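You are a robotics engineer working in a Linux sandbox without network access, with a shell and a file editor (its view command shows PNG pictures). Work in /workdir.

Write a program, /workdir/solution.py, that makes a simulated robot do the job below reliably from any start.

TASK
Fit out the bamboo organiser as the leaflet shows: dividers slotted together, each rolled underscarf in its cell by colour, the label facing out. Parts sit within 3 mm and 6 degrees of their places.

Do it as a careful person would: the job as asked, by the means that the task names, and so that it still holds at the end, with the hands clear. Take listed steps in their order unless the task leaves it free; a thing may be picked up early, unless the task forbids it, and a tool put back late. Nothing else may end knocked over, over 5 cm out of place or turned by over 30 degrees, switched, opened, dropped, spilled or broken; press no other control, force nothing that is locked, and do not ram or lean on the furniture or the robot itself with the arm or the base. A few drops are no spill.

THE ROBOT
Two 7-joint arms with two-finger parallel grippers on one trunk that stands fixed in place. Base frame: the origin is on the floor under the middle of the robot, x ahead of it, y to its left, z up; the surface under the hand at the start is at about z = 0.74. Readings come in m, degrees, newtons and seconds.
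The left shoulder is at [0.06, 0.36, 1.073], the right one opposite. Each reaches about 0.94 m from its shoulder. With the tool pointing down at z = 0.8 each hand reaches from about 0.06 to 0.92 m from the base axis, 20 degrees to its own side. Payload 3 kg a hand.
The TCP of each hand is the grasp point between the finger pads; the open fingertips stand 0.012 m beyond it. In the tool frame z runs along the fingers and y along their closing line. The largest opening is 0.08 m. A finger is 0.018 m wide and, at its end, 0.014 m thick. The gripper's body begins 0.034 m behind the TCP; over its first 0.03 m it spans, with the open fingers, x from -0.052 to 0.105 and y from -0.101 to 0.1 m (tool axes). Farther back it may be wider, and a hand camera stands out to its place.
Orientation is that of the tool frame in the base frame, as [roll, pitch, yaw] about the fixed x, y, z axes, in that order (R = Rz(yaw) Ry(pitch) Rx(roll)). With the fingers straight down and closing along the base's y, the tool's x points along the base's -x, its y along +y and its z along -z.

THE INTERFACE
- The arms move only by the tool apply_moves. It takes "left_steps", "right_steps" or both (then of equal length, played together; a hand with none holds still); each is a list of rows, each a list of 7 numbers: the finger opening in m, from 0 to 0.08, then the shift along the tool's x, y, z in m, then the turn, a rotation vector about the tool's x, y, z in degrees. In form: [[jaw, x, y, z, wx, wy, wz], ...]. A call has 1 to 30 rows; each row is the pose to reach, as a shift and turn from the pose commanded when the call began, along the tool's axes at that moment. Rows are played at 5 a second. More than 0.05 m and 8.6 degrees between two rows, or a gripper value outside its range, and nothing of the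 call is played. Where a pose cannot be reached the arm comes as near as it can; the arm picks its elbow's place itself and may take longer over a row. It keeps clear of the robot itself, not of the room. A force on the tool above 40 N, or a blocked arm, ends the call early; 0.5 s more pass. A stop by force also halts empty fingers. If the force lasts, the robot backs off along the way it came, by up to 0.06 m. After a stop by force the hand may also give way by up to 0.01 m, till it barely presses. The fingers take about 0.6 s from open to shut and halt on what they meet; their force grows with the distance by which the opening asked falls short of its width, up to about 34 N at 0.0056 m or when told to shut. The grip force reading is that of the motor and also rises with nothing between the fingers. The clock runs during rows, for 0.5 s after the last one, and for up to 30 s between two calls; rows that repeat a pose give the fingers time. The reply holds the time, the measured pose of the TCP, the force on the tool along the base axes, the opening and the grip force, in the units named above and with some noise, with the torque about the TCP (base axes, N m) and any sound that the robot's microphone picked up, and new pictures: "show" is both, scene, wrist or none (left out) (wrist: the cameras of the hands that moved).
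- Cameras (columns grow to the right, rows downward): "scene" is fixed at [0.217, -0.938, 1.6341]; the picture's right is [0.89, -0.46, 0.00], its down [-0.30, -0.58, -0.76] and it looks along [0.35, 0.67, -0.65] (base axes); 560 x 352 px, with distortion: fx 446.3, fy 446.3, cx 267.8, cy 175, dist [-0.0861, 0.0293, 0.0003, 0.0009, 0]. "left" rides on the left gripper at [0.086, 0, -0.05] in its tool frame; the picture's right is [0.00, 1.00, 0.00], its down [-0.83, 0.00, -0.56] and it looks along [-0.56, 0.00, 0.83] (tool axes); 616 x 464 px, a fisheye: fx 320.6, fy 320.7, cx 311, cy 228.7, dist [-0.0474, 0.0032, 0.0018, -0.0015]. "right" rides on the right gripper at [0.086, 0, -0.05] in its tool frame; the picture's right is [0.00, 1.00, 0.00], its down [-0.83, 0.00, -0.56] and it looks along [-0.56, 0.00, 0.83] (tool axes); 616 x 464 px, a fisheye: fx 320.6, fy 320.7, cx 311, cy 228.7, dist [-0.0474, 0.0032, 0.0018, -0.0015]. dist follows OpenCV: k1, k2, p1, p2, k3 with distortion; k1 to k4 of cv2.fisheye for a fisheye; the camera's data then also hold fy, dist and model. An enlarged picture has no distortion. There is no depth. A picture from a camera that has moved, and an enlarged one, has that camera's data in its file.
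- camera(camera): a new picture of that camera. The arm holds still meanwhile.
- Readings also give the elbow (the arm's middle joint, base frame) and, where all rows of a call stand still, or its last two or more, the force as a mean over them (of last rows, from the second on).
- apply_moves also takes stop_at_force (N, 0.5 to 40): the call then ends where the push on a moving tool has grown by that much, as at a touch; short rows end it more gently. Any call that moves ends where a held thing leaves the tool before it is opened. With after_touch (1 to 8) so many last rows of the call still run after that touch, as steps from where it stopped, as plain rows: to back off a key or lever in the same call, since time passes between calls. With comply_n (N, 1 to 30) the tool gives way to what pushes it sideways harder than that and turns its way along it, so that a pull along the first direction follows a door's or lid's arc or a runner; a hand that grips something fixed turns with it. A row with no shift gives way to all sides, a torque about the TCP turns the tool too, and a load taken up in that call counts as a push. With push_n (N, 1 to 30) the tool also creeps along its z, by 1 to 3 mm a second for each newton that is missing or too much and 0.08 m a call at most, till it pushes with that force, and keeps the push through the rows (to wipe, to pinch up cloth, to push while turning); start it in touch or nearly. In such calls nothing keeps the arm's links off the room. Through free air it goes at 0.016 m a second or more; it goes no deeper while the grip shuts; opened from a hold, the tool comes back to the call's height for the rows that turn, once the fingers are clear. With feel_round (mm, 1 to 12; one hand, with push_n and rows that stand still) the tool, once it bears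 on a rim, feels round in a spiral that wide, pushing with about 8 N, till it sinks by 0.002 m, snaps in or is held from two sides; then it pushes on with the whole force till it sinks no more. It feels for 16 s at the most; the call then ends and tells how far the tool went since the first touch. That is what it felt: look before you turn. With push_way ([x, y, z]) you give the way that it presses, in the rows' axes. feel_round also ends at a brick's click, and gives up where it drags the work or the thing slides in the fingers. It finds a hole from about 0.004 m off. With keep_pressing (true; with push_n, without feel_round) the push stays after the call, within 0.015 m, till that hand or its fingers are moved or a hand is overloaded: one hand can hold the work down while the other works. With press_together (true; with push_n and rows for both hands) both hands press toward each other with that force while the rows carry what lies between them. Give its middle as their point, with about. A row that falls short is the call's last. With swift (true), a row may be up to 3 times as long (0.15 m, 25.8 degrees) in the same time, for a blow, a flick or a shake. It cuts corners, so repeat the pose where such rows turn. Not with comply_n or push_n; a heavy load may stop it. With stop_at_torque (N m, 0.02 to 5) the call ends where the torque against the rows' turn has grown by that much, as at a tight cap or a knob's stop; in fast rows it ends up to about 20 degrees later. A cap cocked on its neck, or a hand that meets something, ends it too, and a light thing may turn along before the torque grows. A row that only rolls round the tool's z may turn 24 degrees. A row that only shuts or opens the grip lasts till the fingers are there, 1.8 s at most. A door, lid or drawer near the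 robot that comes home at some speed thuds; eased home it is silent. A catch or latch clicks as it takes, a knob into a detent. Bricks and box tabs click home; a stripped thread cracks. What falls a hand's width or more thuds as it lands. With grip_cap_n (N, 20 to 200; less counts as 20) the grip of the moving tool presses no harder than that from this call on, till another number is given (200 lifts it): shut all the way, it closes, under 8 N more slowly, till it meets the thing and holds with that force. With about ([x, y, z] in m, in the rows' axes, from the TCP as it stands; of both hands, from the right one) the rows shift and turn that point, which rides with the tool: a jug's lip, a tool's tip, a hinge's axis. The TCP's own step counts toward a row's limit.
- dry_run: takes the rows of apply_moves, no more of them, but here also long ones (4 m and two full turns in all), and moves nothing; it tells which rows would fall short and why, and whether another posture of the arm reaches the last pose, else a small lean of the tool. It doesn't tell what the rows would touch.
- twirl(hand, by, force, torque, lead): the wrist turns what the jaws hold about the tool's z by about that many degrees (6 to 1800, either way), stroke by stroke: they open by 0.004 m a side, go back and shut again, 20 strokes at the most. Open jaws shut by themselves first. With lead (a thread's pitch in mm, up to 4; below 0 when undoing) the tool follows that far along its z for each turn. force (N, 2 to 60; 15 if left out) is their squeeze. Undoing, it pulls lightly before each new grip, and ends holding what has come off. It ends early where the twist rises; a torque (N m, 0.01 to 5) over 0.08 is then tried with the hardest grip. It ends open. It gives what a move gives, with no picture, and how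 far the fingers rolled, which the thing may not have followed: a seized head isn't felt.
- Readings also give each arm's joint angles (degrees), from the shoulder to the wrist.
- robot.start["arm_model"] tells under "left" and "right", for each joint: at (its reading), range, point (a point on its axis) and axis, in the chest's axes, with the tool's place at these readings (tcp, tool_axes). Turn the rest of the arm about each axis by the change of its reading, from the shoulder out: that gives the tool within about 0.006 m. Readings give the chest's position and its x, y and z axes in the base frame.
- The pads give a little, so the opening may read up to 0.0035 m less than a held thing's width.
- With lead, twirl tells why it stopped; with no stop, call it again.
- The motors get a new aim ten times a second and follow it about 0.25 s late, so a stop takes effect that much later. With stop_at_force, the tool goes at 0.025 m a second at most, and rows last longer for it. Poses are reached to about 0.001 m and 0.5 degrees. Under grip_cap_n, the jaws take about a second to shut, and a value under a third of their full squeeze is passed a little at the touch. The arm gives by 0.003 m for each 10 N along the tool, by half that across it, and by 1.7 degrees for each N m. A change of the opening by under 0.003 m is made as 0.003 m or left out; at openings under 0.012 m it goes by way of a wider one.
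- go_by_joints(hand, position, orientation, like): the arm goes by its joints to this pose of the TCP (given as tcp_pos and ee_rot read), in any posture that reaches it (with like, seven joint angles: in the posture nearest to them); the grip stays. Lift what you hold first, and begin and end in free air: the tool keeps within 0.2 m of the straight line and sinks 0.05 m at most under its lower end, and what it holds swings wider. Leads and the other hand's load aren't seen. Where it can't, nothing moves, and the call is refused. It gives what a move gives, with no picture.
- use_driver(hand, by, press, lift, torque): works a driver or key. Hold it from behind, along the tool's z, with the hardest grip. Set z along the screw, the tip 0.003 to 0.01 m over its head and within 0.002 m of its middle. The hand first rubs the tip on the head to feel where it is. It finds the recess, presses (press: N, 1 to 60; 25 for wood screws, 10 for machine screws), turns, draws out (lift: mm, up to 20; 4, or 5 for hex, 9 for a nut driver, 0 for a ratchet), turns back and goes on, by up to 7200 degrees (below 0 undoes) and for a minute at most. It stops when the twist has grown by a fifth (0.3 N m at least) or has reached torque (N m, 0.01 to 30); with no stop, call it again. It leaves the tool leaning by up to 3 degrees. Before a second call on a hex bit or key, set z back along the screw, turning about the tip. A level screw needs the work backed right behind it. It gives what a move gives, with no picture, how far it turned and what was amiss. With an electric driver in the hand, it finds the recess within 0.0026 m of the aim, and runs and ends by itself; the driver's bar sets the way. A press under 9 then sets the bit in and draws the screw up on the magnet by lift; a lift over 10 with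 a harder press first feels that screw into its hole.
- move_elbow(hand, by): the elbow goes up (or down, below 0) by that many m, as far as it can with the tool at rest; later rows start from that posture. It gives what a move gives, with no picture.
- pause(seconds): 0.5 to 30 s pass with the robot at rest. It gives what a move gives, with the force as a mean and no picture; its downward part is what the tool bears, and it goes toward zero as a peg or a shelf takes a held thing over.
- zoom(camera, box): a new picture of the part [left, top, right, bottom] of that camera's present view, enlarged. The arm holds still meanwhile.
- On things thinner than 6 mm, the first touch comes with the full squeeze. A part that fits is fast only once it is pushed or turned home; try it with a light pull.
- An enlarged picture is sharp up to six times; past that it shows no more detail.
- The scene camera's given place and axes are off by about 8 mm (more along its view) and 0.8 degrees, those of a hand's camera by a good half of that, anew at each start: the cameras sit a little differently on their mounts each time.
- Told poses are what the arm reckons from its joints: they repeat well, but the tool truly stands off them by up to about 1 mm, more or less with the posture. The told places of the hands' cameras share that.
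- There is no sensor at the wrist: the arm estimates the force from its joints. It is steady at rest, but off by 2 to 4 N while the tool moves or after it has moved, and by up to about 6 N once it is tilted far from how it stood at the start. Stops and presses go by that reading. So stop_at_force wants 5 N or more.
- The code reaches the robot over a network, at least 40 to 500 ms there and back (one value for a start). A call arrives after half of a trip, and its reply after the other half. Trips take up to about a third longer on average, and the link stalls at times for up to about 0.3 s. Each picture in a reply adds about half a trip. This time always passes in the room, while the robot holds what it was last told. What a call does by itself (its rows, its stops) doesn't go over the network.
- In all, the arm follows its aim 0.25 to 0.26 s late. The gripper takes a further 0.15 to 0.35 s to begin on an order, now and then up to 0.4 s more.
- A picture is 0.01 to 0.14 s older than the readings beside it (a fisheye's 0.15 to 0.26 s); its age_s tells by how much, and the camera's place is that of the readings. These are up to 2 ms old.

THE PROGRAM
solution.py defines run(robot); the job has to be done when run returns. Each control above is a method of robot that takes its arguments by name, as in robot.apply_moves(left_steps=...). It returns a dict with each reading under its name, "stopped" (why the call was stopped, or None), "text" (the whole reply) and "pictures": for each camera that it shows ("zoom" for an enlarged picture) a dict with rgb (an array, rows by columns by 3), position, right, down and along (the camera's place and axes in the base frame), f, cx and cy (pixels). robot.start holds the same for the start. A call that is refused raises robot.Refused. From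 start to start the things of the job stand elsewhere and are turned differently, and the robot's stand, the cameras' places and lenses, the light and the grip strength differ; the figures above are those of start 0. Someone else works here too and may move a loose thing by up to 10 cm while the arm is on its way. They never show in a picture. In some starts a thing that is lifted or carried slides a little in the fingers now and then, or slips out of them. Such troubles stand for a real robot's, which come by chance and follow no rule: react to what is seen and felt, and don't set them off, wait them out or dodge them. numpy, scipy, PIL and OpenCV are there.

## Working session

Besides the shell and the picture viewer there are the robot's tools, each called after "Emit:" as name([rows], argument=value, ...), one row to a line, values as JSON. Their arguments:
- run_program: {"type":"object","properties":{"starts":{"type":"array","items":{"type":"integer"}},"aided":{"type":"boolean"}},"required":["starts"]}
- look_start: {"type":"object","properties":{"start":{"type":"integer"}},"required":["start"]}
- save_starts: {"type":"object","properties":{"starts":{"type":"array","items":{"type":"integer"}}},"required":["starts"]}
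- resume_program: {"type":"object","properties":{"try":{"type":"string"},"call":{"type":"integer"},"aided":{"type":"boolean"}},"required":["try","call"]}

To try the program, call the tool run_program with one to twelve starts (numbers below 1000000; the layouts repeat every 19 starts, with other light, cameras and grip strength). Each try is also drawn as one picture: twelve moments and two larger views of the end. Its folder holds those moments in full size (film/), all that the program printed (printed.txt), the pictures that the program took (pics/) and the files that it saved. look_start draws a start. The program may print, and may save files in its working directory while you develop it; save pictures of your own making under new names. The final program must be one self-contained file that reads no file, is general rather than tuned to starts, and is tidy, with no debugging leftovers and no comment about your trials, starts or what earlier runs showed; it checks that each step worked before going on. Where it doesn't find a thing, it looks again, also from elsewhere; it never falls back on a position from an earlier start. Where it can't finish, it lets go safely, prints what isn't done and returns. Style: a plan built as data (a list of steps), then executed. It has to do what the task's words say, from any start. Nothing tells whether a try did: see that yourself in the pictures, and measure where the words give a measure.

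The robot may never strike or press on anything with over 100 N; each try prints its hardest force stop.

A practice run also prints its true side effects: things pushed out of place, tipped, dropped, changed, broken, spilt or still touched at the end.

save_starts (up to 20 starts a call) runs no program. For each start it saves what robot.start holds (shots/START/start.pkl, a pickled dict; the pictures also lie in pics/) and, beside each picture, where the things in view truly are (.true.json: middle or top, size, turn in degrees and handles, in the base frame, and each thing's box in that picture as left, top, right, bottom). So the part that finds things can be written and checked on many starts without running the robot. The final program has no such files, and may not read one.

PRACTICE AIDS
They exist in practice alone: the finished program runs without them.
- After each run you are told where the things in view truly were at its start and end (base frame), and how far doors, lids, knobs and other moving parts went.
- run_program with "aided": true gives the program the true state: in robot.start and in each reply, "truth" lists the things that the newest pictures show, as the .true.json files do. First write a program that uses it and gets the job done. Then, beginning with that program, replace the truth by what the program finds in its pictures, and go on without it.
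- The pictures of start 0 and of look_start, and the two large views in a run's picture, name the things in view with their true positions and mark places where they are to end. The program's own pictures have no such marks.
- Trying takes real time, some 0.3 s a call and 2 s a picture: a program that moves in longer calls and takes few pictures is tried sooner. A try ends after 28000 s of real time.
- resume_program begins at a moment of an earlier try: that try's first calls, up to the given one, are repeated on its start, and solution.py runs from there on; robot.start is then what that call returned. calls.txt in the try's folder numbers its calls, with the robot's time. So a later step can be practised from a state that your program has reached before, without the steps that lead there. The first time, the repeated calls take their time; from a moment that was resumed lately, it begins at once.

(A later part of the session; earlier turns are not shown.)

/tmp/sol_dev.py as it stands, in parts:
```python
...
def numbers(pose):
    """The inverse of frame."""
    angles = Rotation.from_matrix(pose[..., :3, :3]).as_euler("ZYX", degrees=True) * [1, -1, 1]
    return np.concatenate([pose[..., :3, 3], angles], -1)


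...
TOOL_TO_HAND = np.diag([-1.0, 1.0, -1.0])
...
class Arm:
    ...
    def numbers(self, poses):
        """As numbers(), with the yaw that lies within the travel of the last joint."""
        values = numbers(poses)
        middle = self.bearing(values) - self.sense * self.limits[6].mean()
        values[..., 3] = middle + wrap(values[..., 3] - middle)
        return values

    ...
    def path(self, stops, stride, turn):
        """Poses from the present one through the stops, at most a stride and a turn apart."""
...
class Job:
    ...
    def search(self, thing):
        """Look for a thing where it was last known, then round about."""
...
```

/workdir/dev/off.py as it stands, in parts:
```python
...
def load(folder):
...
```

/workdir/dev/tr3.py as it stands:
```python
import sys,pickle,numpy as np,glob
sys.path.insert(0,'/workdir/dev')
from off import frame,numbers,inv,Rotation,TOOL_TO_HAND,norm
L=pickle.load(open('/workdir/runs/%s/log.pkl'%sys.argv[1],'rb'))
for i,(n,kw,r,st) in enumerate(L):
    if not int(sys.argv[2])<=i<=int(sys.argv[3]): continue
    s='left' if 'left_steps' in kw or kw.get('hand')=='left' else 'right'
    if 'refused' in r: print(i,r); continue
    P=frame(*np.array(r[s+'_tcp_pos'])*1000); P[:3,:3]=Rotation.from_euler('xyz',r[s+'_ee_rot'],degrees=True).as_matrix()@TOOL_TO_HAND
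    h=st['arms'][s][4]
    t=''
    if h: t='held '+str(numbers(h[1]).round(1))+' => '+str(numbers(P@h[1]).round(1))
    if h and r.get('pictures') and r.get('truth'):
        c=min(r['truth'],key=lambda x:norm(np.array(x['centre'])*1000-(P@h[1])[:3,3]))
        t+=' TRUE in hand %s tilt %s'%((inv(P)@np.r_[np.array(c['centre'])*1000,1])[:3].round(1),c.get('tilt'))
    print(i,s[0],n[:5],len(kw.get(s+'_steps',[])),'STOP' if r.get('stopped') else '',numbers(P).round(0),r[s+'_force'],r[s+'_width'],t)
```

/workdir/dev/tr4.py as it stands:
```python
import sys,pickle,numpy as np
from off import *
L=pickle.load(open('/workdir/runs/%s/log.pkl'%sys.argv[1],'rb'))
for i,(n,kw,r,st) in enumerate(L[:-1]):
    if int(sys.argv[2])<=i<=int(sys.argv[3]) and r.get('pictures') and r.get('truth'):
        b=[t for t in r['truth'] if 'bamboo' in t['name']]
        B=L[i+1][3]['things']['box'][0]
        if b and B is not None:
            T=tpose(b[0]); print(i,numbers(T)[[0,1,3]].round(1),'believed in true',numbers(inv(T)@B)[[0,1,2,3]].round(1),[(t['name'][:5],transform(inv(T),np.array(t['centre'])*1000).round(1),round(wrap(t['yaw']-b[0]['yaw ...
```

```bash
cd /workdir/dev; cat > lev.py <<'E'
import sys,pickle,numpy as np,glob,os
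sys.path.insert(0,'/workdir/dev')
from off import frame,numbers,inv,Rotation,TOOL_TO_HAND,norm
for d in sorted(sum((glob.glob('/workdir/runs/%s_*'%a) for a in sys.argv[1:]),[])):
    if not os.path.exists(d+'/log.pkl'): continue
    L=pickle.load(open(d+'/log.pkl','rb'))
    for i,(n,kw,r,st) in enumerate(L[:-2]):
        if kw.get('stop_at_force')!=9 or L[i-1][1].get('stop_at_force')!=10 or 'refused' in r: continue
        s='left' if 'left_steps' in kw else 'right'
        h=st['arms'][s][4]
        if not h or 'divider' not in h[0]: continue
        P=np.eye(4); P[:3,:3]=Rotation.from_euler('xyz',r[s+'_ee_rot'],degrees=True).as_matrix()@TOOL_TO_HAND
        f=lambda k:np.array(L[k][2][s+'_force']); t=lambda k:np.array(L[k][2][s+'_ft_torque'])@P[:3,:3]
        z=lambda k:L[k][2][s+'_tcp_pos'][2]*1000
        ok=L[i+2][1].get(s+'_steps',[[0]])[0][0]>0.005
        print(os.path.basename(d),i,h[0][:12],'OK ' if ok else 'JAM','dz %5.1f'%(f(i)-f(i-1))[2],'dz2 %5.1f'%(f(i)-f(i-2))[2],'dty %5.2f'%(t(i)-t(i-1))[1],'S' if r['stopped'] else ' ','then z %.0f'%z(i+1),'dz %5.1f'%(f(i+1)-f(i-1))[2],'S' if L[i+1][2].get('stopped') else ' ', 'off %.0f pitch %.0f'%tuple(numbers(h[1])[[0,4]]))
    del L
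E
python lev.py 041 045 046 051 052 053 054 055 > /tmp/lev.txt; wc -l /tmp/lev.txt; grep JAM /tmp/lev.txt; echo; grep OK /tmp/lev.txt | sort -k7,7 -n | awk '{print}' | python -c "
import sys,re
rows=[l.rstrip() for l in sys.stdin]
v=[float(re.search(r'dz +(-?[\d.]+)',l).group(1)) for l in rows]
import numpy as np
print(np.percentile(v,[0,10,50,75,90,95,100]))
for x,l in sorted(zip(v,rows))[-14:]: print(l)
"
```

```text
306 /tmp/lev.txt
041_start119 42 second long  JAM dz   6.7 dz2   6.6 dty  0.27   then z 818 dz  -0.6 S off 15 pitch -3
041_start119 49 second long  JAM dz  -0.5 dz2  -0.3 dty  0.49 S then z 865 dz  -4.3   off 14 pitch -5
052_start141 42 second long  JAM dz   0.4 dz2   0.9 dty -0.25   then z 806 dz  -4.1 S off -10 pitch 0
052_start141 49 second long  JAM dz   0.9 dz2  -0.3 dty  0.03   then z 806 dz   2.1 S off -8 pitch 9
052_start141 56 second long  JAM dz   0.9 dz2  -0.2 dty  0.03   then z 806 dz   4.1 S off -5 pitch 16
052_start141 63 second long  JAM dz  -0.9 dz2  -0.7 dty -0.37   then z 807 dz  -0.3 S off -2 pitch 22
052_start141 70 second long  JAM dz  -0.1 dz2  -0.3 dty -0.03   then z 814 dz   0.8 S off 1 pitch 29
052_start141 110 first long d JAM dz   4.5 dz2   3.1 dty  0.20   then z 808 dz   3.0 S off -5 pitch 0
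052_start141 134 second short JAM dz   7.0 dz2   7.7 dty  0.26   then z 811 dz   0.7 S off 10 pitch -0
052_start141 141 second short JAM dz   5.4 dz2   5.2 dty  0.41   then z 811 dz   0.4 S off 7 pitch -12
052_start141 148 second short JAM dz   0.4 dz2  -1.2 dty -0.10   then z 810 dz   0.7 S off 7 pitch -12
052_start141 155 second short JAM dz   0.7 dz2  -0.3 dty  0.01   then z 810 dz   0.8 S off 7 pitch -12
052_start141 162 second short JAM dz   0.6 dz2   0.0 dty -0.06   then z 828 dz   0.4 S off 5 pitch -16
052_start141 210 first short  JAM dz   5.9 dz2   6.9 dty  0.54   then z 810 dz   0.6 S off 5 pitch 0
052_start141 217 first short  JAM dz  -0.4 dz2   1.3 dty  0.01   then z 810 dz   1.2 S off 5 pitch 0
052_start141 224 first short  JAM dz  -0.9 dz2  -1.4 dty  0.03   then z 810 dz  -0.1 S off 5 pitch 0
052_start141 231 first short  JAM dz  -0.9 dz2   0.0 dty  0.27   then z 810 dz  -1.0 S off 5 pitch 0
052_start141 238 first short  JAM dz   1.2 dz2   0.5 dty  0.02   then z 809 dz   1.7 S off 5 pitch 0
052_start141 266 first short  JAM dz   1.3 dz2   3.7 dty -0.19 S then z 867 dz  -1.4   off -1 pitch -2
052_start147 42 second long  JAM dz   0.8 dz2   0.8 dty  0.05   then z 804 dz  -1.9 S off -10 pitch 0
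052_start147 49 second long  JAM dz   2.5 dz2   1.5 dty -0.08   then z 803 dz   0.9 S off -7 pitch 11
052_start147 56 second long  JAM dz   1.3 dz2   1.3 dty  0.13   then z 803 dz   2.2 S off -4 pitch 19
052_start147 63 second long  JAM dz   1.4 dz2   0.3 dty -0.05   then z 814 dz   2.4 S off -1 pitch 27
052_start147 70 second long  JAM dz   5.3 dz2   7.8 dty -0.30   then z 816 dz  -1.0 S off 0 pitch 31
052_start147 115 first long d JAM dz   3.5 dz2   3.6 dty  0.29   then z 808 dz   0.2 S off -4 pitch 2
052_start147 122 first long d JAM dz   3.1 dz2   3.2 dty  0.32   then z 810 dz   0.5 S off -7 pitch -7
052_start147 129 first long d JAM dz   2.1 dz2   2.6 dty  0.37   then z 802 dz   0.8 S off -8 pitch -14
052_start147 136 first long d JAM dz   0.4 dz2  -0.5 dty  0.09   then z 802 dz   1.7 S off -8 pitch -14
052_start147 143 first long d JAM dz  -0.4 dz2  -0.2 dty -0.03   then z 802 dz   1.4 S off -8 pitch -14
052_start147 176 first long d JAM dz   2.5 dz2   2.7 dty  0.35   then z 804 dz   0.9 S off -0 pitch -0
052_start147 183 first long d JAM dz   0.7 dz2   0.9 dty -0.17   then z 804 dz   2.0 S off -2 pitch -6
052_start147 190 first long d JAM dz   0.4 dz2  -0.2 dty  0.07   then z 804 dz   0.5 S off -2 pitch -6
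052_start147 197 first long d JAM dz   1.2 dz2   1.2 dty  0.13   then z 804 dz   1.5 S off -4 pitch -13
052_start147 204 first long d JAM dz  -0.5 dz2  -1.5 dty  0.02   then z 803 dz   1.6 S off -4 pitch -13
052_start147 234 first long d JAM dz   0.1 dz2   0.6 dty -0.36   then z 806 dz  -2.2 S off -0 pitch -0
052_start147 241 first long d JAM dz  -2.1 dz2  -1.8 dty -0.02   then z 805 dz  -1.4 S off 3 pitch 11
052_start147 265 first long d JAM dz   3.0 dz2   1.9 dty -0.03   then z 805 dz   0.8 S off -0 pitch -0
052_start147 272 first long d JAM dz   0.7 dz2  -1.1 dty -0.29   then z 805 dz  -0.7 S off 3 pitch 11
052_start147 296 first long d JAM dz  -0.4 dz2  -0.9 dty -0.08   then z 805 dz  -2.5 S off 0 pitch -0
052_start147 303 first long d JAM dz   4.0 dz2   1.9 dty -0.01   then z 805 dz   1.4 S off 3 pitch 10
052_start147 326 first long d JAM dz  -1.6 dz2  -1.3 dty  0.25   then z 805 dz  -2.2 S off 1 pitch -0
052_start147 333 first long d JAM dz  -0.1 dz2   0.9 dty -0.25   then z 805 dz  -2.1 S off 4 pitch 11
052_start147 357 first long d JAM dz  -3.1 dz2  -2.4 dty -0.23   then z 805 dz  -5.4 S off 0 pitch -0
052_start147 364 first long d JAM dz   0.1 dz2  -0.4 dty  0.13   then z 805 dz  -0.3 S off 3 pitch 12
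052_start147 387 first long d JAM dz   1.5 dz2   1.9 dty -0.06   then z 805 dz  -1.0 S off 0 pitch -0
052_start147 394 first long d JAM dz   3.0 dz2   3.3 dty -0.00   then z 805 dz  -0.5 S off 3 pitch 11
052_start147 401 first long d JAM dz  -0.7 dz2  -1.5 dty  0.45   then z 805 dz  -0.6 S off 5 pitch 19
052_start150 43 second long  JAM dz   3.2 dz2   3.4 dty  0.50   then z 805 dz  -0.3 S off 10 pitch 0
052_start150 50 second long  JAM dz  -1.3 dz2  -1.2 dty  0.13   then z 805 dz   0.3 S off 10 pitch 0
052_start150 57 second long  JAM dz   0.3 dz2  -0.1 dty -0.34   then z 805 dz   1.2 S off 10 pitch 0
052_start150 64 second long  JAM dz   0.3 dz2   0.0 dty -0.10   then z 805 dz   1.3 S off 10 pitch 0
052_start150 71 second long  JAM dz   4.0 dz2   4.7 dty  0.15   then z 805 dz   1.4 S off 8 pitch -9
052_start150 122 first long d JAM dz  -3.9 dz2  -2.8 dty  0.06 S then z 868 dz  -6.6   off -5 pitch 0
052_start150 128 first long d JAM dz   2.9 dz2   4.1 dty  0.16   then z 804 dz  -0.7 S off -3 pitch 4
052_start150 152 second short JAM dz  -9.4 dz2  -4.3 dty  0.38 S then z 866 dz -10.0   off 10 pitch 0
052_start150 158 second short JAM dz  -6.5 dz2  -2.1 dty  0.31 S then z 867 dz  -8.1   off 10 pitch 0
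052_start150 164 second short JAM dz  -3.7 dz2  -3.4 dty  0.19 S then z 872 dz  -4.7   off 10 pitch 0
052_start150 170 second short JAM dz  -5.7 dz2  -3.2 dty  0.22 S then z 872 dz  -8.0   off 10 pitch 0
052_start150 176 second short JAM dz  -4.9 dz2  -3.1 dty  0.03 S then z 872 dz  -6.8   off 10 pitch 0
052_start150 203 second short JAM dz  -2.1 dz2  -0.5 dty -0.02   then z 803 dz  -0.8 S off 0 pitch 0
052_start150 210 second short JAM dz   1.0 dz2   0.0 dty -0.18   then z 803 dz   1.7 S off 0 pitch 0
052_start150 217 second short JAM dz  -0.3 dz2  -2.8 dty  0.17   then z 803 dz  -0.7 S off 0 pitch 0
052_start150 224 second short JAM dz  -0.8 dz2  -2.2 dty -0.04   then z 803 dz  -0.5 S off 0 pitch 0
052_start150 231 second short JAM dz  -1.4 dz2  -2.2 dty  0.00   then z 803 dz  -0.1 S off 0 pitch 0
052_start150 295 first short  JAM dz  -8.7 dz2  -4.4 dty  0.20 S then z 867 dz  -9.3   off -4 pitch 0
052_start150 305 first short  JAM dz   5.5 dz2   5.1 dty  0.15   then z 812 dz  -1.8 S off -4 pitch 0
052_start156 58 second long  JAM dz   6.0 dz2   4.3 dty  0.54   then z 809 dz  -0.5 S off -9 pitch 5
052_start156 101 second long  JAM dz   6.0 dz2   6.7 dty  0.56   then z 806 dz   0.5 S off 0 pitch -0
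052_start156 108 second long  JAM dz   0.4 dz2  -1.0 dty  0.05   then z 806 dz   2.5 S off 0 pitch -0
052_start156 115 second long  JAM dz   0.6 dz2  -0.7 dty -0.02   then z 806 dz   2.6 S off 0 pitch -0
052_start156 122 second long  JAM dz   0.9 dz2   0.6 dty  0.16   then z 806 dz   0.7 S off -1 pitch -3
052_start156 129 second long  JAM dz   0.0 dz2  -0.7 dty -0.03   then z 806 dz   2.0 S off -1 pitch -3
052_start156 157 second long  JAM dz   6.8 dz2   6.5 dty  0.52   then z 804 dz   2.3 S off 1 pitch 0
052_start156 164 second long  JAM dz   6.8 dz2   6.6 dty  0.47   then z 804 dz   1.5 S off -3 pitch -13
052_start156 171 second long  JAM dz  -1.1 dz2  -0.2 dty  0.10   then z 803 dz   0.7 S off -3 pitch -13
052_start156 178 second long  JAM dz   0.5 dz2  -0.3 dty -0.02   then z 812 dz   1.5 S off -1 pitch -6
052_start156 185 second long  JAM dz   0.7 dz2   0.6 dty  0.13   then z 819 dz   1.2 S off 0 pitch -1
053_start141 42 second long  JAM dz  -0.1 dz2   0.9 dty  0.20   then z 815 dz  -3.8 S off -10 pitch 0
053_start141 49 second long  JAM dz   0.0 dz2  -1.8 dty  0.17   then z 815 dz   0.8 S off -7 pitch 6
053_start141 56 second long  JAM dz   0.8 dz2   0.6 dty -0.06   then z 815 dz   0.0 S off -2 pitch 16
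053_start141 63 second long  JAM dz  -0.9 dz2  -1.3 dty -0.11   then z 816 dz   0.7 S off 1 pitch 23
053_start141 70 second long  JAM dz  -1.4 dz2  -0.7 dty -0.17   then z 817 dz  -0.2 S off 4 pitch 28
053_start141 140 second short JAM dz   0.9 dz2  -0.4 dty  0.24 S then z 867 dz  -0.7   off 11 pitch 0
053_start141 146 second short JAM dz   7.4 dz2   6.0 dty  0.31   then z 811 dz   0.3 S off 9 pitch -4
053_start141 153 second short JAM dz   6.3 dz2   6.1 dty  0.32   then z 811 dz   2.0 S off 6 pitch -16
053_start141 160 second short JAM dz  -0.4 dz2   0.6 dty  0.15 S then z 864 dz  -1.2   off 3 pitch -27
053_start141 166 second short JAM dz   2.5 dz2   3.4 dty -0.07   then z 808 dz  -1.3 S off 1 pitch -33
053_start141 221 first short  JAM dz   5.6 dz2   4.6 dty  0.44   then z 810 dz   1.0 S off 4 pitch 0
053_start147 42 second long  JAM dz  -0.3 dz2  -1.0 dty -0.02   then z 804 dz  -2.2 S off -10 pitch 0
053_start147 49 second long  JAM dz  -0.5 dz2  -0.5 dty  0.08   then z 804 dz   1.5 S off -8 pitch 6
053_start147 56 second long  JAM dz   3.5 dz2   3.0 dty -0.13   then z 803 dz   1.8 S off -6 pitch 15
053_start147 63 second long  JAM dz  -0.1 dz2   0.5 dty  0.08   then z 804 dz   0.2 S off -4 pitch 21
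053_start147 70 second long  JAM dz   1.1 dz2   1.6 dty -0.09   then z 813 dz   1.3 S off -2 pitch 27
053_start147 123 first long d JAM dz   3.1 dz2   2.9 dty  0.29   then z 804 dz   1.3 S off 4 pitch 0
053_start147 130 first long d JAM dz   2.2 dz2   1.2 dty  0.31   then z 803 dz   1.1 S off 1 pitch -14
053_start147 137 first long d JAM dz   0.3 dz2  -0.4 dty -0.03   then z 803 dz   1.1 S off 1 pitch -14
053_start147 144 first long d JAM dz   4.8 dz2   5.1 dty  0.26   then z 808 dz   0.3 S off -4 pitch -32
053_start147 151 first long d JAM dz   1.4 dz2   2.1 dty  0.07   then z 809 dz   1.7 S off -4 pitch -32
053_start147 209 second short JAM dz   0.5 dz2   0.0 dty -0.18   then z 810 dz  -1.9 S off -9 pitch 0
053_start147 216 second short JAM dz   0.8 dz2   0.8 dty -0.19   then z 810 dz  -3.1 S off -7 pitch 8
053_start147 223 second short JAM dz  -0.2 dz2   0.2 dty  0.01   then z 810 dz  -2.6 S off -6 pitch 14
053_start147 230 second short JAM dz   0.9 dz2   1.1 dty -0.01   then z 810 dz   0.4 S off -5 pitch 18
053_start147 237 second short JAM dz   3.7 dz2   5.6 dty -0.16   then z 811 dz   1.6 S off -3 pitch 24
053_start147 297 first short  JAM dz  -1.4 dz2   0.1 dty  0.04   then z 812 dz  -5.7 S off -5 pitch 0
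053_start147 304 first short  JAM dz   1.3 dz2   2.4 dty  0.14   then z 812 dz  -2.7 S off -2 pitch 8
053_start147 311 first short  JAM dz  -0.9 dz2   0.1 dty  0.01   then z 812 dz  -2.9 S off 0 pitch 16
053_start147 318 first short  JAM dz   2.9 dz2   2.7 dty -0.26   then z 813 dz   1.2 S off 2 pitch 22
053_start150 43 second long  JAM dz   4.5 dz2   4.5 dty  0.23   then z 805 dz   0.1 S off 10 pitch 0
053_start150 50 second long  JAM dz  -1.3 dz2  -1.3 dty -0.09   then z 805 dz  -3.7 S off 5 pitch -19
053_start150 57 second long  JAM dz   1.0 dz2  -0.9 dty -0.18   then z 804 dz  -2.7 S off -0 pitch -37
053_start150 64 second long  JAM dz   0.4 dz2   0.6 dty  0.03   then z 804 dz   2.3 S off -0 pitch -37
053_start150 71 second long  JAM dz   0.4 dz2   2.5 dty  0.16   then z 804 dz   0.2 S off -0 pitch -37
053_start156 42 second long  JAM dz   0.3 dz2   0.0 dty  0.08   then z 803 dz  -5.2 S off -9 pitch 4
053_start156 49 second long  JAM dz   4.6 dz2   4.5 dty -0.52   then z 803 dz   2.5 S off -7 pitch 12
053_start156 56 second long  JAM dz  -0.2 dz2  -0.6 dty -0.01   then z 803 dz   1.2 S off -7 pitch 13
053_start156 63 second long  JAM dz  -1.1 dz2  -0.7 dty  0.07   then z 812 dz  -0.9 S off -5 pitch 20
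053_start156 70 second long  JAM dz   0.7 dz2   0.9 dty -0.10   then z 816 dz  -0.1 S off -4 pitch 24
053_start156 127 first long d JAM dz  -0.4 dz2   0.1 dty  0.24   then z 804 dz  -5.0 S off -4 pitch 0
053_start156 134 first long d JAM dz   0.1 dz2   2.0 dty -0.06   then z 804 dz  -3.2 S off -1 pitch 12
053_start156 141 first long d JAM dz   0.5 dz2  -0.3 dty  0.03   then z 811 dz   0.7 S off 2 pitch 20
053_start156 148 first long d JAM dz   3.9 dz2   3.0 dty -0.26   then z 812 dz   2.8 S off 4 pitch 27
053_start156 205 second short JAM dz  -2.0 dz2  -0.4 dty -0.02   then z 810 dz  -8.5 S off -10 pitch -0
053_start156 212 second short JAM dz   1.1 dz2   5.2 dty  0.08   then z 810 dz  -5.8 S off -8 pitch 7
053_start156 219 second short JAM dz  -4.9 dz2  -4.5 dty  0.34 S then z 866 dz  -5.5   off -6 pitch 16
053_start156 225 second short JAM dz   3.8 dz2   6.1 dty -0.09   then z 810 dz  -3.7 S off -6 pitch 16
053_start156 286 first short  JAM dz   0.4 dz2   3.8 dty  0.16   then z 811 dz  -5.6 S off -6 pitch -4
053_start156 293 first short  JAM dz   0.0 dz2   3.4 dty  0.17   then z 810 dz  -6.3 S off -4 pitch 5
053_start156 300 first short  JAM dz   1.3 dz2   1.5 dty  0.06 S then z 866 dz  -1.7   off -1 pitch 15
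054_start143 42 second long  JAM dz   1.4 dz2   0.8 dty  0.07   then z 805 dz  -1.8 S off -10 pitch -0
054_start143 108 first long d JAM dz   1.6 dz2   1.0 dty  0.19 S then z 867 dz   0.6   off 4 pitch -0
054_start143 175 second short JAM dz   2.5 dz2   4.2 dty -0.01   then z 814 dz   0.8 S off 10 pitch -0
054_start143 243 first short  JAM dz   3.6 dz2   2.9 dty  0.31   then z 811 dz  -0.1 S off 4 pitch -0
054_start145 42 second long  JAM dz   7.6 dz2   3.7 dty  0.65   then z 805 dz   1.7 S off 10 pitch 0
054_start145 109 first long d JAM dz   4.4 dz2   2.4 dty  0.21   then z 805 dz  -0.1 S off 4 pitch -0
054_start145 240 first short  JAM dz   1.8 dz2   1.1 dty  0.34 S then z 868 dz  -0.4   off 4 pitch 0
054_start147 42 second long  JAM dz   3.7 dz2   3.9 dty  0.18   then z 804 dz   1.3 S off 9 pitch -2
054_start147 123 second short JAM dz   3.3 dz2   4.0 dty  0.13   then z 811 dz  -0.3 S off 10 pitch 0
054_start147 186 first short  JAM dz   4.1 dz2   4.6 dty  0.15   then z 810 dz  -0.1 S off 4 pitch -0
054_start150 43 second long  JAM dz   4.9 dz2   4.8 dty  0.25   then z 805 dz   0.3 S off 10 pitch 0
054_start150 132 second short JAM dz  -4.1 dz2  -3.0 dty  0.09 S then z 866 dz  -6.4   off 10 pitch 0
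054_start150 201 first short  JAM dz   7.2 dz2   7.7 dty  0.43   then z 810 dz   2.3 S off 4 pitch 0
054_start152 44 second long  JAM dz   0.3 dz2   0.3 dty -0.05   then z 806 dz  -4.1 S off -10 pitch 0
054_start152 110 first long d JAM dz   0.1 dz2   0.2 dty  0.11   then z 804 dz  -3.4 S off -4 pitch -0
054_start152 177 second short JAM dz   1.2 dz2   1.9 dty -0.04   then z 812 dz  -2.0 S off -10 pitch 0
054_start152 245 first short  JAM dz   5.2 dz2   5.3 dty  0.35   then z 810 dz   1.3 S off 4 pitch 0
054_start156 42 second long  JAM dz   6.5 dz2   6.3 dty  0.70   then z 806 dz   1.7 S off 10 pitch -0
054_start156 78 second long  JAM dz   6.4 dz2   6.5 dty  0.52   then z 810 dz   1.2 S off 0 pitch 0
054_start156 114 second long  JAM dz   5.6 dz2   7.6 dty  0.39   then z 810 dz  -2.1 S off -0 pitch 0
054_start156 176 first long d JAM dz  -0.2 dz2   0.4 dty -0.01   then z 804 dz  -3.9 S off -5 pitch -0
054_start156 238 second short JAM dz   1.8 dz2   0.6 dty  0.15 S then z 866 dz   0.7   off 10 pitch -0
054_start156 298 first short  JAM dz   1.6 dz2  -0.1 dty  0.01 S then z 867 dz  -0.3   off 4 pitch -3
055_start142 61 first long d JAM dz   3.1 dz2   2.3 dty  0.19   then z 804 dz  -0.4 S off -0 pitch -0
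055_start144 45 second long  JAM dz   2.5 dz2   2.2 dty -0.04 S then z 867 dz  -2.6   off 0 pitch -0
055_start144 110 first long d JAM dz  -1.9 dz2  -1.6 dty -0.25 S then z 866 dz  -1.0   off -1 pitch 0
055_start144 147 first long d JAM dz   5.6 dz2   6.0 dty  0.60   then z 801 dz  -3.0 S off 0 pitch 0

[-6.1 -1.8 -0.1  0.5  1.2  1.8  4.4]
052_start141 117 first long d OK  dz   1.3 dz2   2.1 dty -0.06   then z 783 dz   0.4 S off -8 pitch -9
054_start143 284 first short  OK  dz   1.3 dz2   2.2 dty -0.15   then z 783 dz   0.6 S off -0 pitch 0
041_start118 93 first short  OK  dz   1.5 dz2  -0.2 dty  0.10   then z 783 dz   3.3 S off 1 pitch 0
054_start145 149 first long d OK  dz   1.5 dz2  -0.9 dty  0.23   then z 783 dz   7.0   off -0 pitch 0
041_start123 91 second long  OK  dz   1.7 dz2   1.2 dty  0.14   then z 784 dz   1.5 S off 16 pitch -0
055_start146 93 first short  OK  dz   1.7 dz2   0.0 dty -0.31   then z 783 dz   1.2 S off -0 pitch -0
045_start128 42 second long  OK  dz   1.9 dz2   2.3 dty -0.02   then z 784 dz   7.5   off 15 pitch -0
045_start130 42 second long  OK  dz   2.0 dz2   0.5 dty  0.36   then z 783 dz   2.3 S off 15 pitch -0
045_start131 42 second long  OK  dz   2.0 dz2   0.9 dty  0.03   then z 783 dz   6.7   off 16 pitch -0
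041_start117 44 second long  OK  dz   2.1 dz2   0.4 dty  0.19   then z 784 dz  -0.5 S off 16 pitch -0
041_start118 42 second long  OK  dz   2.6 dz2   1.5 dty  0.08   then z 785 dz   5.0   off 15 pitch -3
045_start128 93 first short  OK  dz   2.7 dz2   2.9 dty  0.03   then z 783 dz   7.4   off 2 pitch 0
045_start139 93 first short  OK  dz   3.2 dz2   2.3 dty  0.02   then z 783 dz   3.6 S off 2 pitch -0
055_start146 59 first long d OK  dz   4.4 dz2   2.3 dty  0.35   then z 783 dz   2.8 S off -0 pitch -0
```

```bash
cd /workdir/dev; python tr3.py 055_start144 41 46; python tr3.py 055_start144 106 111; python tr4.py 055_start144 40 146 | tail -22; cat ../runs/055_start142/printed.txt; cat ../runs/055_start142/notes.txt | head -40
```

```text
41 l apply 1  [524.  47. 867. -72.   0.  -0.] [2.5, -0.4, -0.8] 0.0032 held [  0.2   0.  -15.1  -0.1  -0.4  -0. ] => [523.6  46.7 852.2 -72.3  -0.1  -0.1] TRUE in hand [  0.1   0.5 -15.3] tilt 0
42 l apply 4  [523.  46. 842. -72.  -3.   0.] [1.0, 1.3, 2.3] 0.0032 held [  0.2   1.6 -15.1  -0.   -0.4  -0. ] => [524.2  47.4 827.4 -72.2  -3.2   0.2]
43 l apply 10  [523.  47. 823. -72.  -3.  -0.] [1.2, -0.7, 0.9] 0.0032 held [  0.2   1.6 -15.1  -0.   -0.4  -0. ] => [524.7  47.5 808.2 -71.7  -3.   -0. ]
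44 l apply 4  [524.  43. 823. -72.  -3.  -0.] [1.8, 1.0, 0.6] 0.0032 held [  0.2   1.6 -15.1  -0.   -0.4  -0. ] => [525.   44.2 808.  -71.8  -3.4  -0.2]
45 l apply 11 STOP [523.  43. 818. -72.  -0.  -0.] [-0.4, 0.6, 3.1] 0.0032 held [  0.2   1.6 -15.1  -0.   -0.4  -0. ] => [524.9  43.7 803.4 -71.9  -0.5  -0.1]
46 l apply 9  [523.  43. 867. -72.   0.  -0.] [1.2, 0.3, -2.0] 0.0032 held [  0.2   1.6 -15.1  -0.   -0.4  -0. ] => [524.6  43.3 851.9 -72.1  -0.3  -0.2]
106 l apply 1  [579.  59. 866. -72.  -0.  -0.] [2.4, 0.8, -0.3] 0.0032 held [ -0.6   0.  -14.6  -0.1   0.1   0.1] => [578.4  59.5 851.4 -71.8  -0.1  -0. ] TRUE in hand [ -0.9   0.8 -15. ] tilt 0
107 l apply 3  [577.  59. 842. -73.  -3.   0.] [0.6, -2.1, 0.9] 0.0032 held [ -0.6   0.1 -14.6   1.    0.1   0.1] => [576.7  60.3 827.1 -72.2  -3.    0.3]
108 l apply 10  [576.  60. 823. -73.  -4.  -0.] [0.8, -1.0, -0.1] 0.0032 held [ -0.6   0.1 -14.6   1.    0.1   0.1] => [576.1  61.2 808.7 -71.6  -3.4  -0.1]
109 l apply 5  [577.  57. 823. -73.  -4.  -0.] [0.5, 1.4, 0.2] 0.0032 held [ -0.6   0.1 -14.6   1.    0.1   0.1] => [577.   58.3 808.9 -72.1  -3.5  -0.1]
110 l apply 11 STOP [578.  55. 820. -73.  -0.   0.] [-1.3, -0.9, -1.7] 0.0032 held [ -0.6   0.1 -14.6   1.    0.1   0.1] => [577.9  56.  805.4 -72.2  -0.1   0.1]
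111 l apply 8  [578.  55. 866. -73.  -0.   0.] [0.6, -0.1, -0.8] 0.0032 held [ -0.6   0.1 -14.6   1.    0.1   0.1] => [577.6  55.5 851.7 -72.2  -0.    0.1]
72 [550.1  54.1 108. ] believed in true [-0.5 -0.3 -0.2 -0.4] []
74 [550.1  54.1 108. ] believed in true [-0.5 -0.3 -0.2 -0.4] []
79 [550.1  54.1 108. ] believed in true [-0.6  0.1  0.  -0.4] [('long ', array([ -1.2,  25.8, 112. ]), -1.0, 0)]
87 [551.1  51.1 108. ] believed in true [ 2.5  0.1  0.  -0.4] [('long ', array([ 1.4, 27.1, 28. ]), 0.0, 0)]
89 [551.1  51.1 108. ] believed in true [ 0.3  0.3 -0.1 -0. ] [('long ', array([ 1.4, 27.1, 28. ]), 0.0, 0)]
92 [551.1  51.1 108. ] believed in true [ 0.3  0.3 -0.1 -0. ] [('long ', array([ 1.4, 27.1, 28. ]), 0.0, 0)]
94 [551.1  51.1 108. ] believed in true [ 0.3  0.3 -0.1 -0. ] [('long ', array([ 1.4, 27.1, 28. ]), 0.0, 0)]
96 [551.1  51.1 108. ] believed in true [ 0.3  0.3 -0.1 -0. ] [('long ', array([ 1.4, 27.1, 28. ]), 0.0, 0)]
98 [551.1  51.1 108. ] believed in true [-0.1 -0.1 -0.2 -0.1] [('long ', array([ 1.4, 27.1, 28. ]), 0.0, 0)]
101 [551.1  51.1 108. ] believed in true [-0.1 -0.1 -0.2 -0.1] [('long ', array([ 1.4, 27.1, 28. ]), 0.0, 0)]
106 [551.1  51.1 108. ] believed in true [-0.   0.7  0.3  0. ] [('long ', array([ -0.1, -29.2, 111. ]), 0.0, 0), ('long ', array([ 1.4, 27.1, 28. ]), 0.0, 0)]
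115 [553.1  47.1 107. ] believed in true [4.3 1.4 0.3 1. ] [('long ', array([ 0.8, 27.1, 28. ]), 0.0, 0)]
117 [553.1  47.1 107. ] believed in true [4.3 1.4 0.3 1. ] [('long ', array([ 0.8, 27.1, 28. ]), 0.0, 0)]
119 [553.1  47.1 107. ] believed in true [4.3 1.4 0.3 1. ] [('long ', array([ 0.8, 27.1, 28. ]), 0.0, 0)]
121 [553.1  47.1 107. ] believed in true [-0.6  0.4 -0.3  0.2] [('long ', array([ 0.8, 27.1, 28. ]), 0.0, 0)]
124 [553.1  47.1 107. ] believed in true [-0.6  0.4 -0.3  0.2] [('long ', array([ 0.8, 27.1, 28. ]), 0.0, 0)]
130 [553.1  47.1 107. ] believed in true [-0.6  0.4 -0.3  0.2] [('long ', array([ 0.8, 27.1, 28. ]), 0.0, 0)]
132 [553.1  47.1 107. ] believed in true [-0.6  0.4 -0.3  0.2] [('long ', array([ 0.8, 27.1, 28. ]), 0.0, 0)]
134 [553.1  47.1 107. ] believed in true [-0.6  0.4 -0.3  0.2] [('long ', array([ 0.8, 27.1, 28. ]), 0.0, 0)]
136 [553.1  47.1 107. ] believed in true [-0.6  0.4 -0.3  0.2] [('long ', array([ 0.8, 27.1, 28. ]), 0.0, 0)]
138 [553.1  47.1 107. ] believed in true [-0.6  0.4 -0.3  0.2] [('long ', array([ 0.8, 27.1, 28. ]), 0.0, 0)]
143 [553.1  47.1 107. ] believed in true [-0.5  0.9  0.   0.3] [('long ', array([ -2.2, -27.4, 112. ]), 0.0, 0), ('long ', array([ 0.8, 27.1, 28. ]), 0.0, 0)]
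#40 offset second long divider 1.5 0
#57 offset first long divider 0 1
#63 fit the first long divider: the first long divider does not go in
#96 fit the first long divider: the first long divider is not where it was
#121 fit the first long divider: something is in the way of the second short divider
#139 fit the first long divider: neither hand can bring the first long divider to its place
#209 fit the second short divider: the second short divider is not where it was
#237 offset second short divider -1.5 0
#255 offset first short divider 0 -1
#267 All parts are seen to sit in their places.
#267 cpu 108 real 395
#32 rack [(0.7, [613.0, 259.0, -26.0]), (0.54, [642.0, 288.0, 154.0]), (0.55, [618.0, 299.0, 154.0]), (0.52, [597.0, 225.0, -26.0])]
#50 check second long divider 0.68 259 [-0.  -0.4 -0.3 -0.   0.4 -0. ]
#91 cand (0.091, [561.0, 215.0, 825.0, -161.0, 24.0, 113.0]) 0.18
#91 found first long divider [ 561.1  215.3  824.8 -161.5   24.5  112.9] True
#105 rack [(0.75, [614.0, 260.0, -26.0]), (0.43, [597.0, 225.0, -26.0]), (0.19, [655.0, 157.0, -15.0]), (0.21, [427.0, 84.0, -2.0]), (0.75, [614.0, 260.0, -26.0])]
#105 cand 0.13
#113 rack [(0.77, [613.0, 260.0, -26.0]), (0.23, [656.0, 159.0, -13.0]), (0.48, [597.0, 226.0, -26.0]), (0.18, [856.0, 121.0, -60.0]), (0.77, [613.0, 260.0, -26.0])]
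#113 cand (0.058, [648.0, 135.0, 773.0, 169.0, -0.0, 171.0]) 0.12
#113 found first long divider [647.8 134.4 772.3 169.1  -0.  171.2] True
#148 rack [(0.73, [614.0, 260.0, -26.0]), (0.24, [675.0, 201.0, -11.0]), (0.29, [611.0, 213.0, -11.0]), (0.21, [805.0, 376.0, 18.0]), (0.73, [614.0, 260.0, -26.0])]
#148 cand 0.14
#156 rack [(0.29, [725.0, 192.0, -11.0]), (0.33, [655.0, 205.0, -11.0]), (0.19, [536.0, 258.0, 0.0]), (0.75, [614.0, 260.0, -26.0]), (0.75, [613.0, 260.0, -26.0])]
#156 cand (0.068, [722.0, 13.0, 774.0, 79.0, 0.0, -176.0]) 0.13
#156 found first long divider [ 722.2   13.1  773.8   79.1   -0.  -180. ] False
#164 rack [(0.22, [724.0, 193.0, -11.0]), (0.24, [698.0, 198.0, -11.0]), (0.21, [896.0, 121.0, -54.0]), (0.24, [906.0, 105.0, -59.0]), (0.8, [613.0, 260.0, -26.0])]
#164 cand 0.11
#172 rack [(0.76, [614.0, 259.0, -26.0]), (0.26, [490.0, 320.0, 0.0]), (0.26, [650.0, 207.0, -12.0]), (0.24, [446.0, 320.0, -0.0]), (0.76, [614.0, 259.0, -26.0])]
#172 cand 0.12
#180 rack [(0.78, [614.0, 259.0, -26.0]), (0.23, [398.0, 124.0, -0.0]), (0.28, [652.0, 206.0, -11.0]), (0.27, [633.0, 209.0, -9.0]), (0.78, [614.0, 259.0, -26.0])]
#180 cand (0.153, [399.0, 39.0, 759.0, -1.0, 0.0, -1.0]) 0.23
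#180 found first long divider [399.4  39.3 760.   -1.   -0.   -0. ] True
#198 check first long divider 0.65 292 [-0.1  0.1  0.1 -0.   0.7 -0. ]
#218 rack [(0.77, [614.0, 260.0, -26.0]), (0.33, [609.0, 214.0, -10.0]), (0.32, [725.0, 191.0, -12.0]), (0.23, [391.0, 320.0, -0.0]), (0.76, [614.0, 260.0, -26.0])]
#218 cand (0.279, [440.0, 179.0, 743.0, 0.0, 0.0, 93.0]) 0.35
#218 found second short divider [440.5 179.3 742.    0.   -0.   90. ] True
#247 check second short divider 0.56 214 [ 0.   0.3 -0.3 -0.2  0.2  0. ]
#266 check first short divider 0.66 274 [ 0.1  0.4  3.2 -0.1 -0.2  0. ]
```

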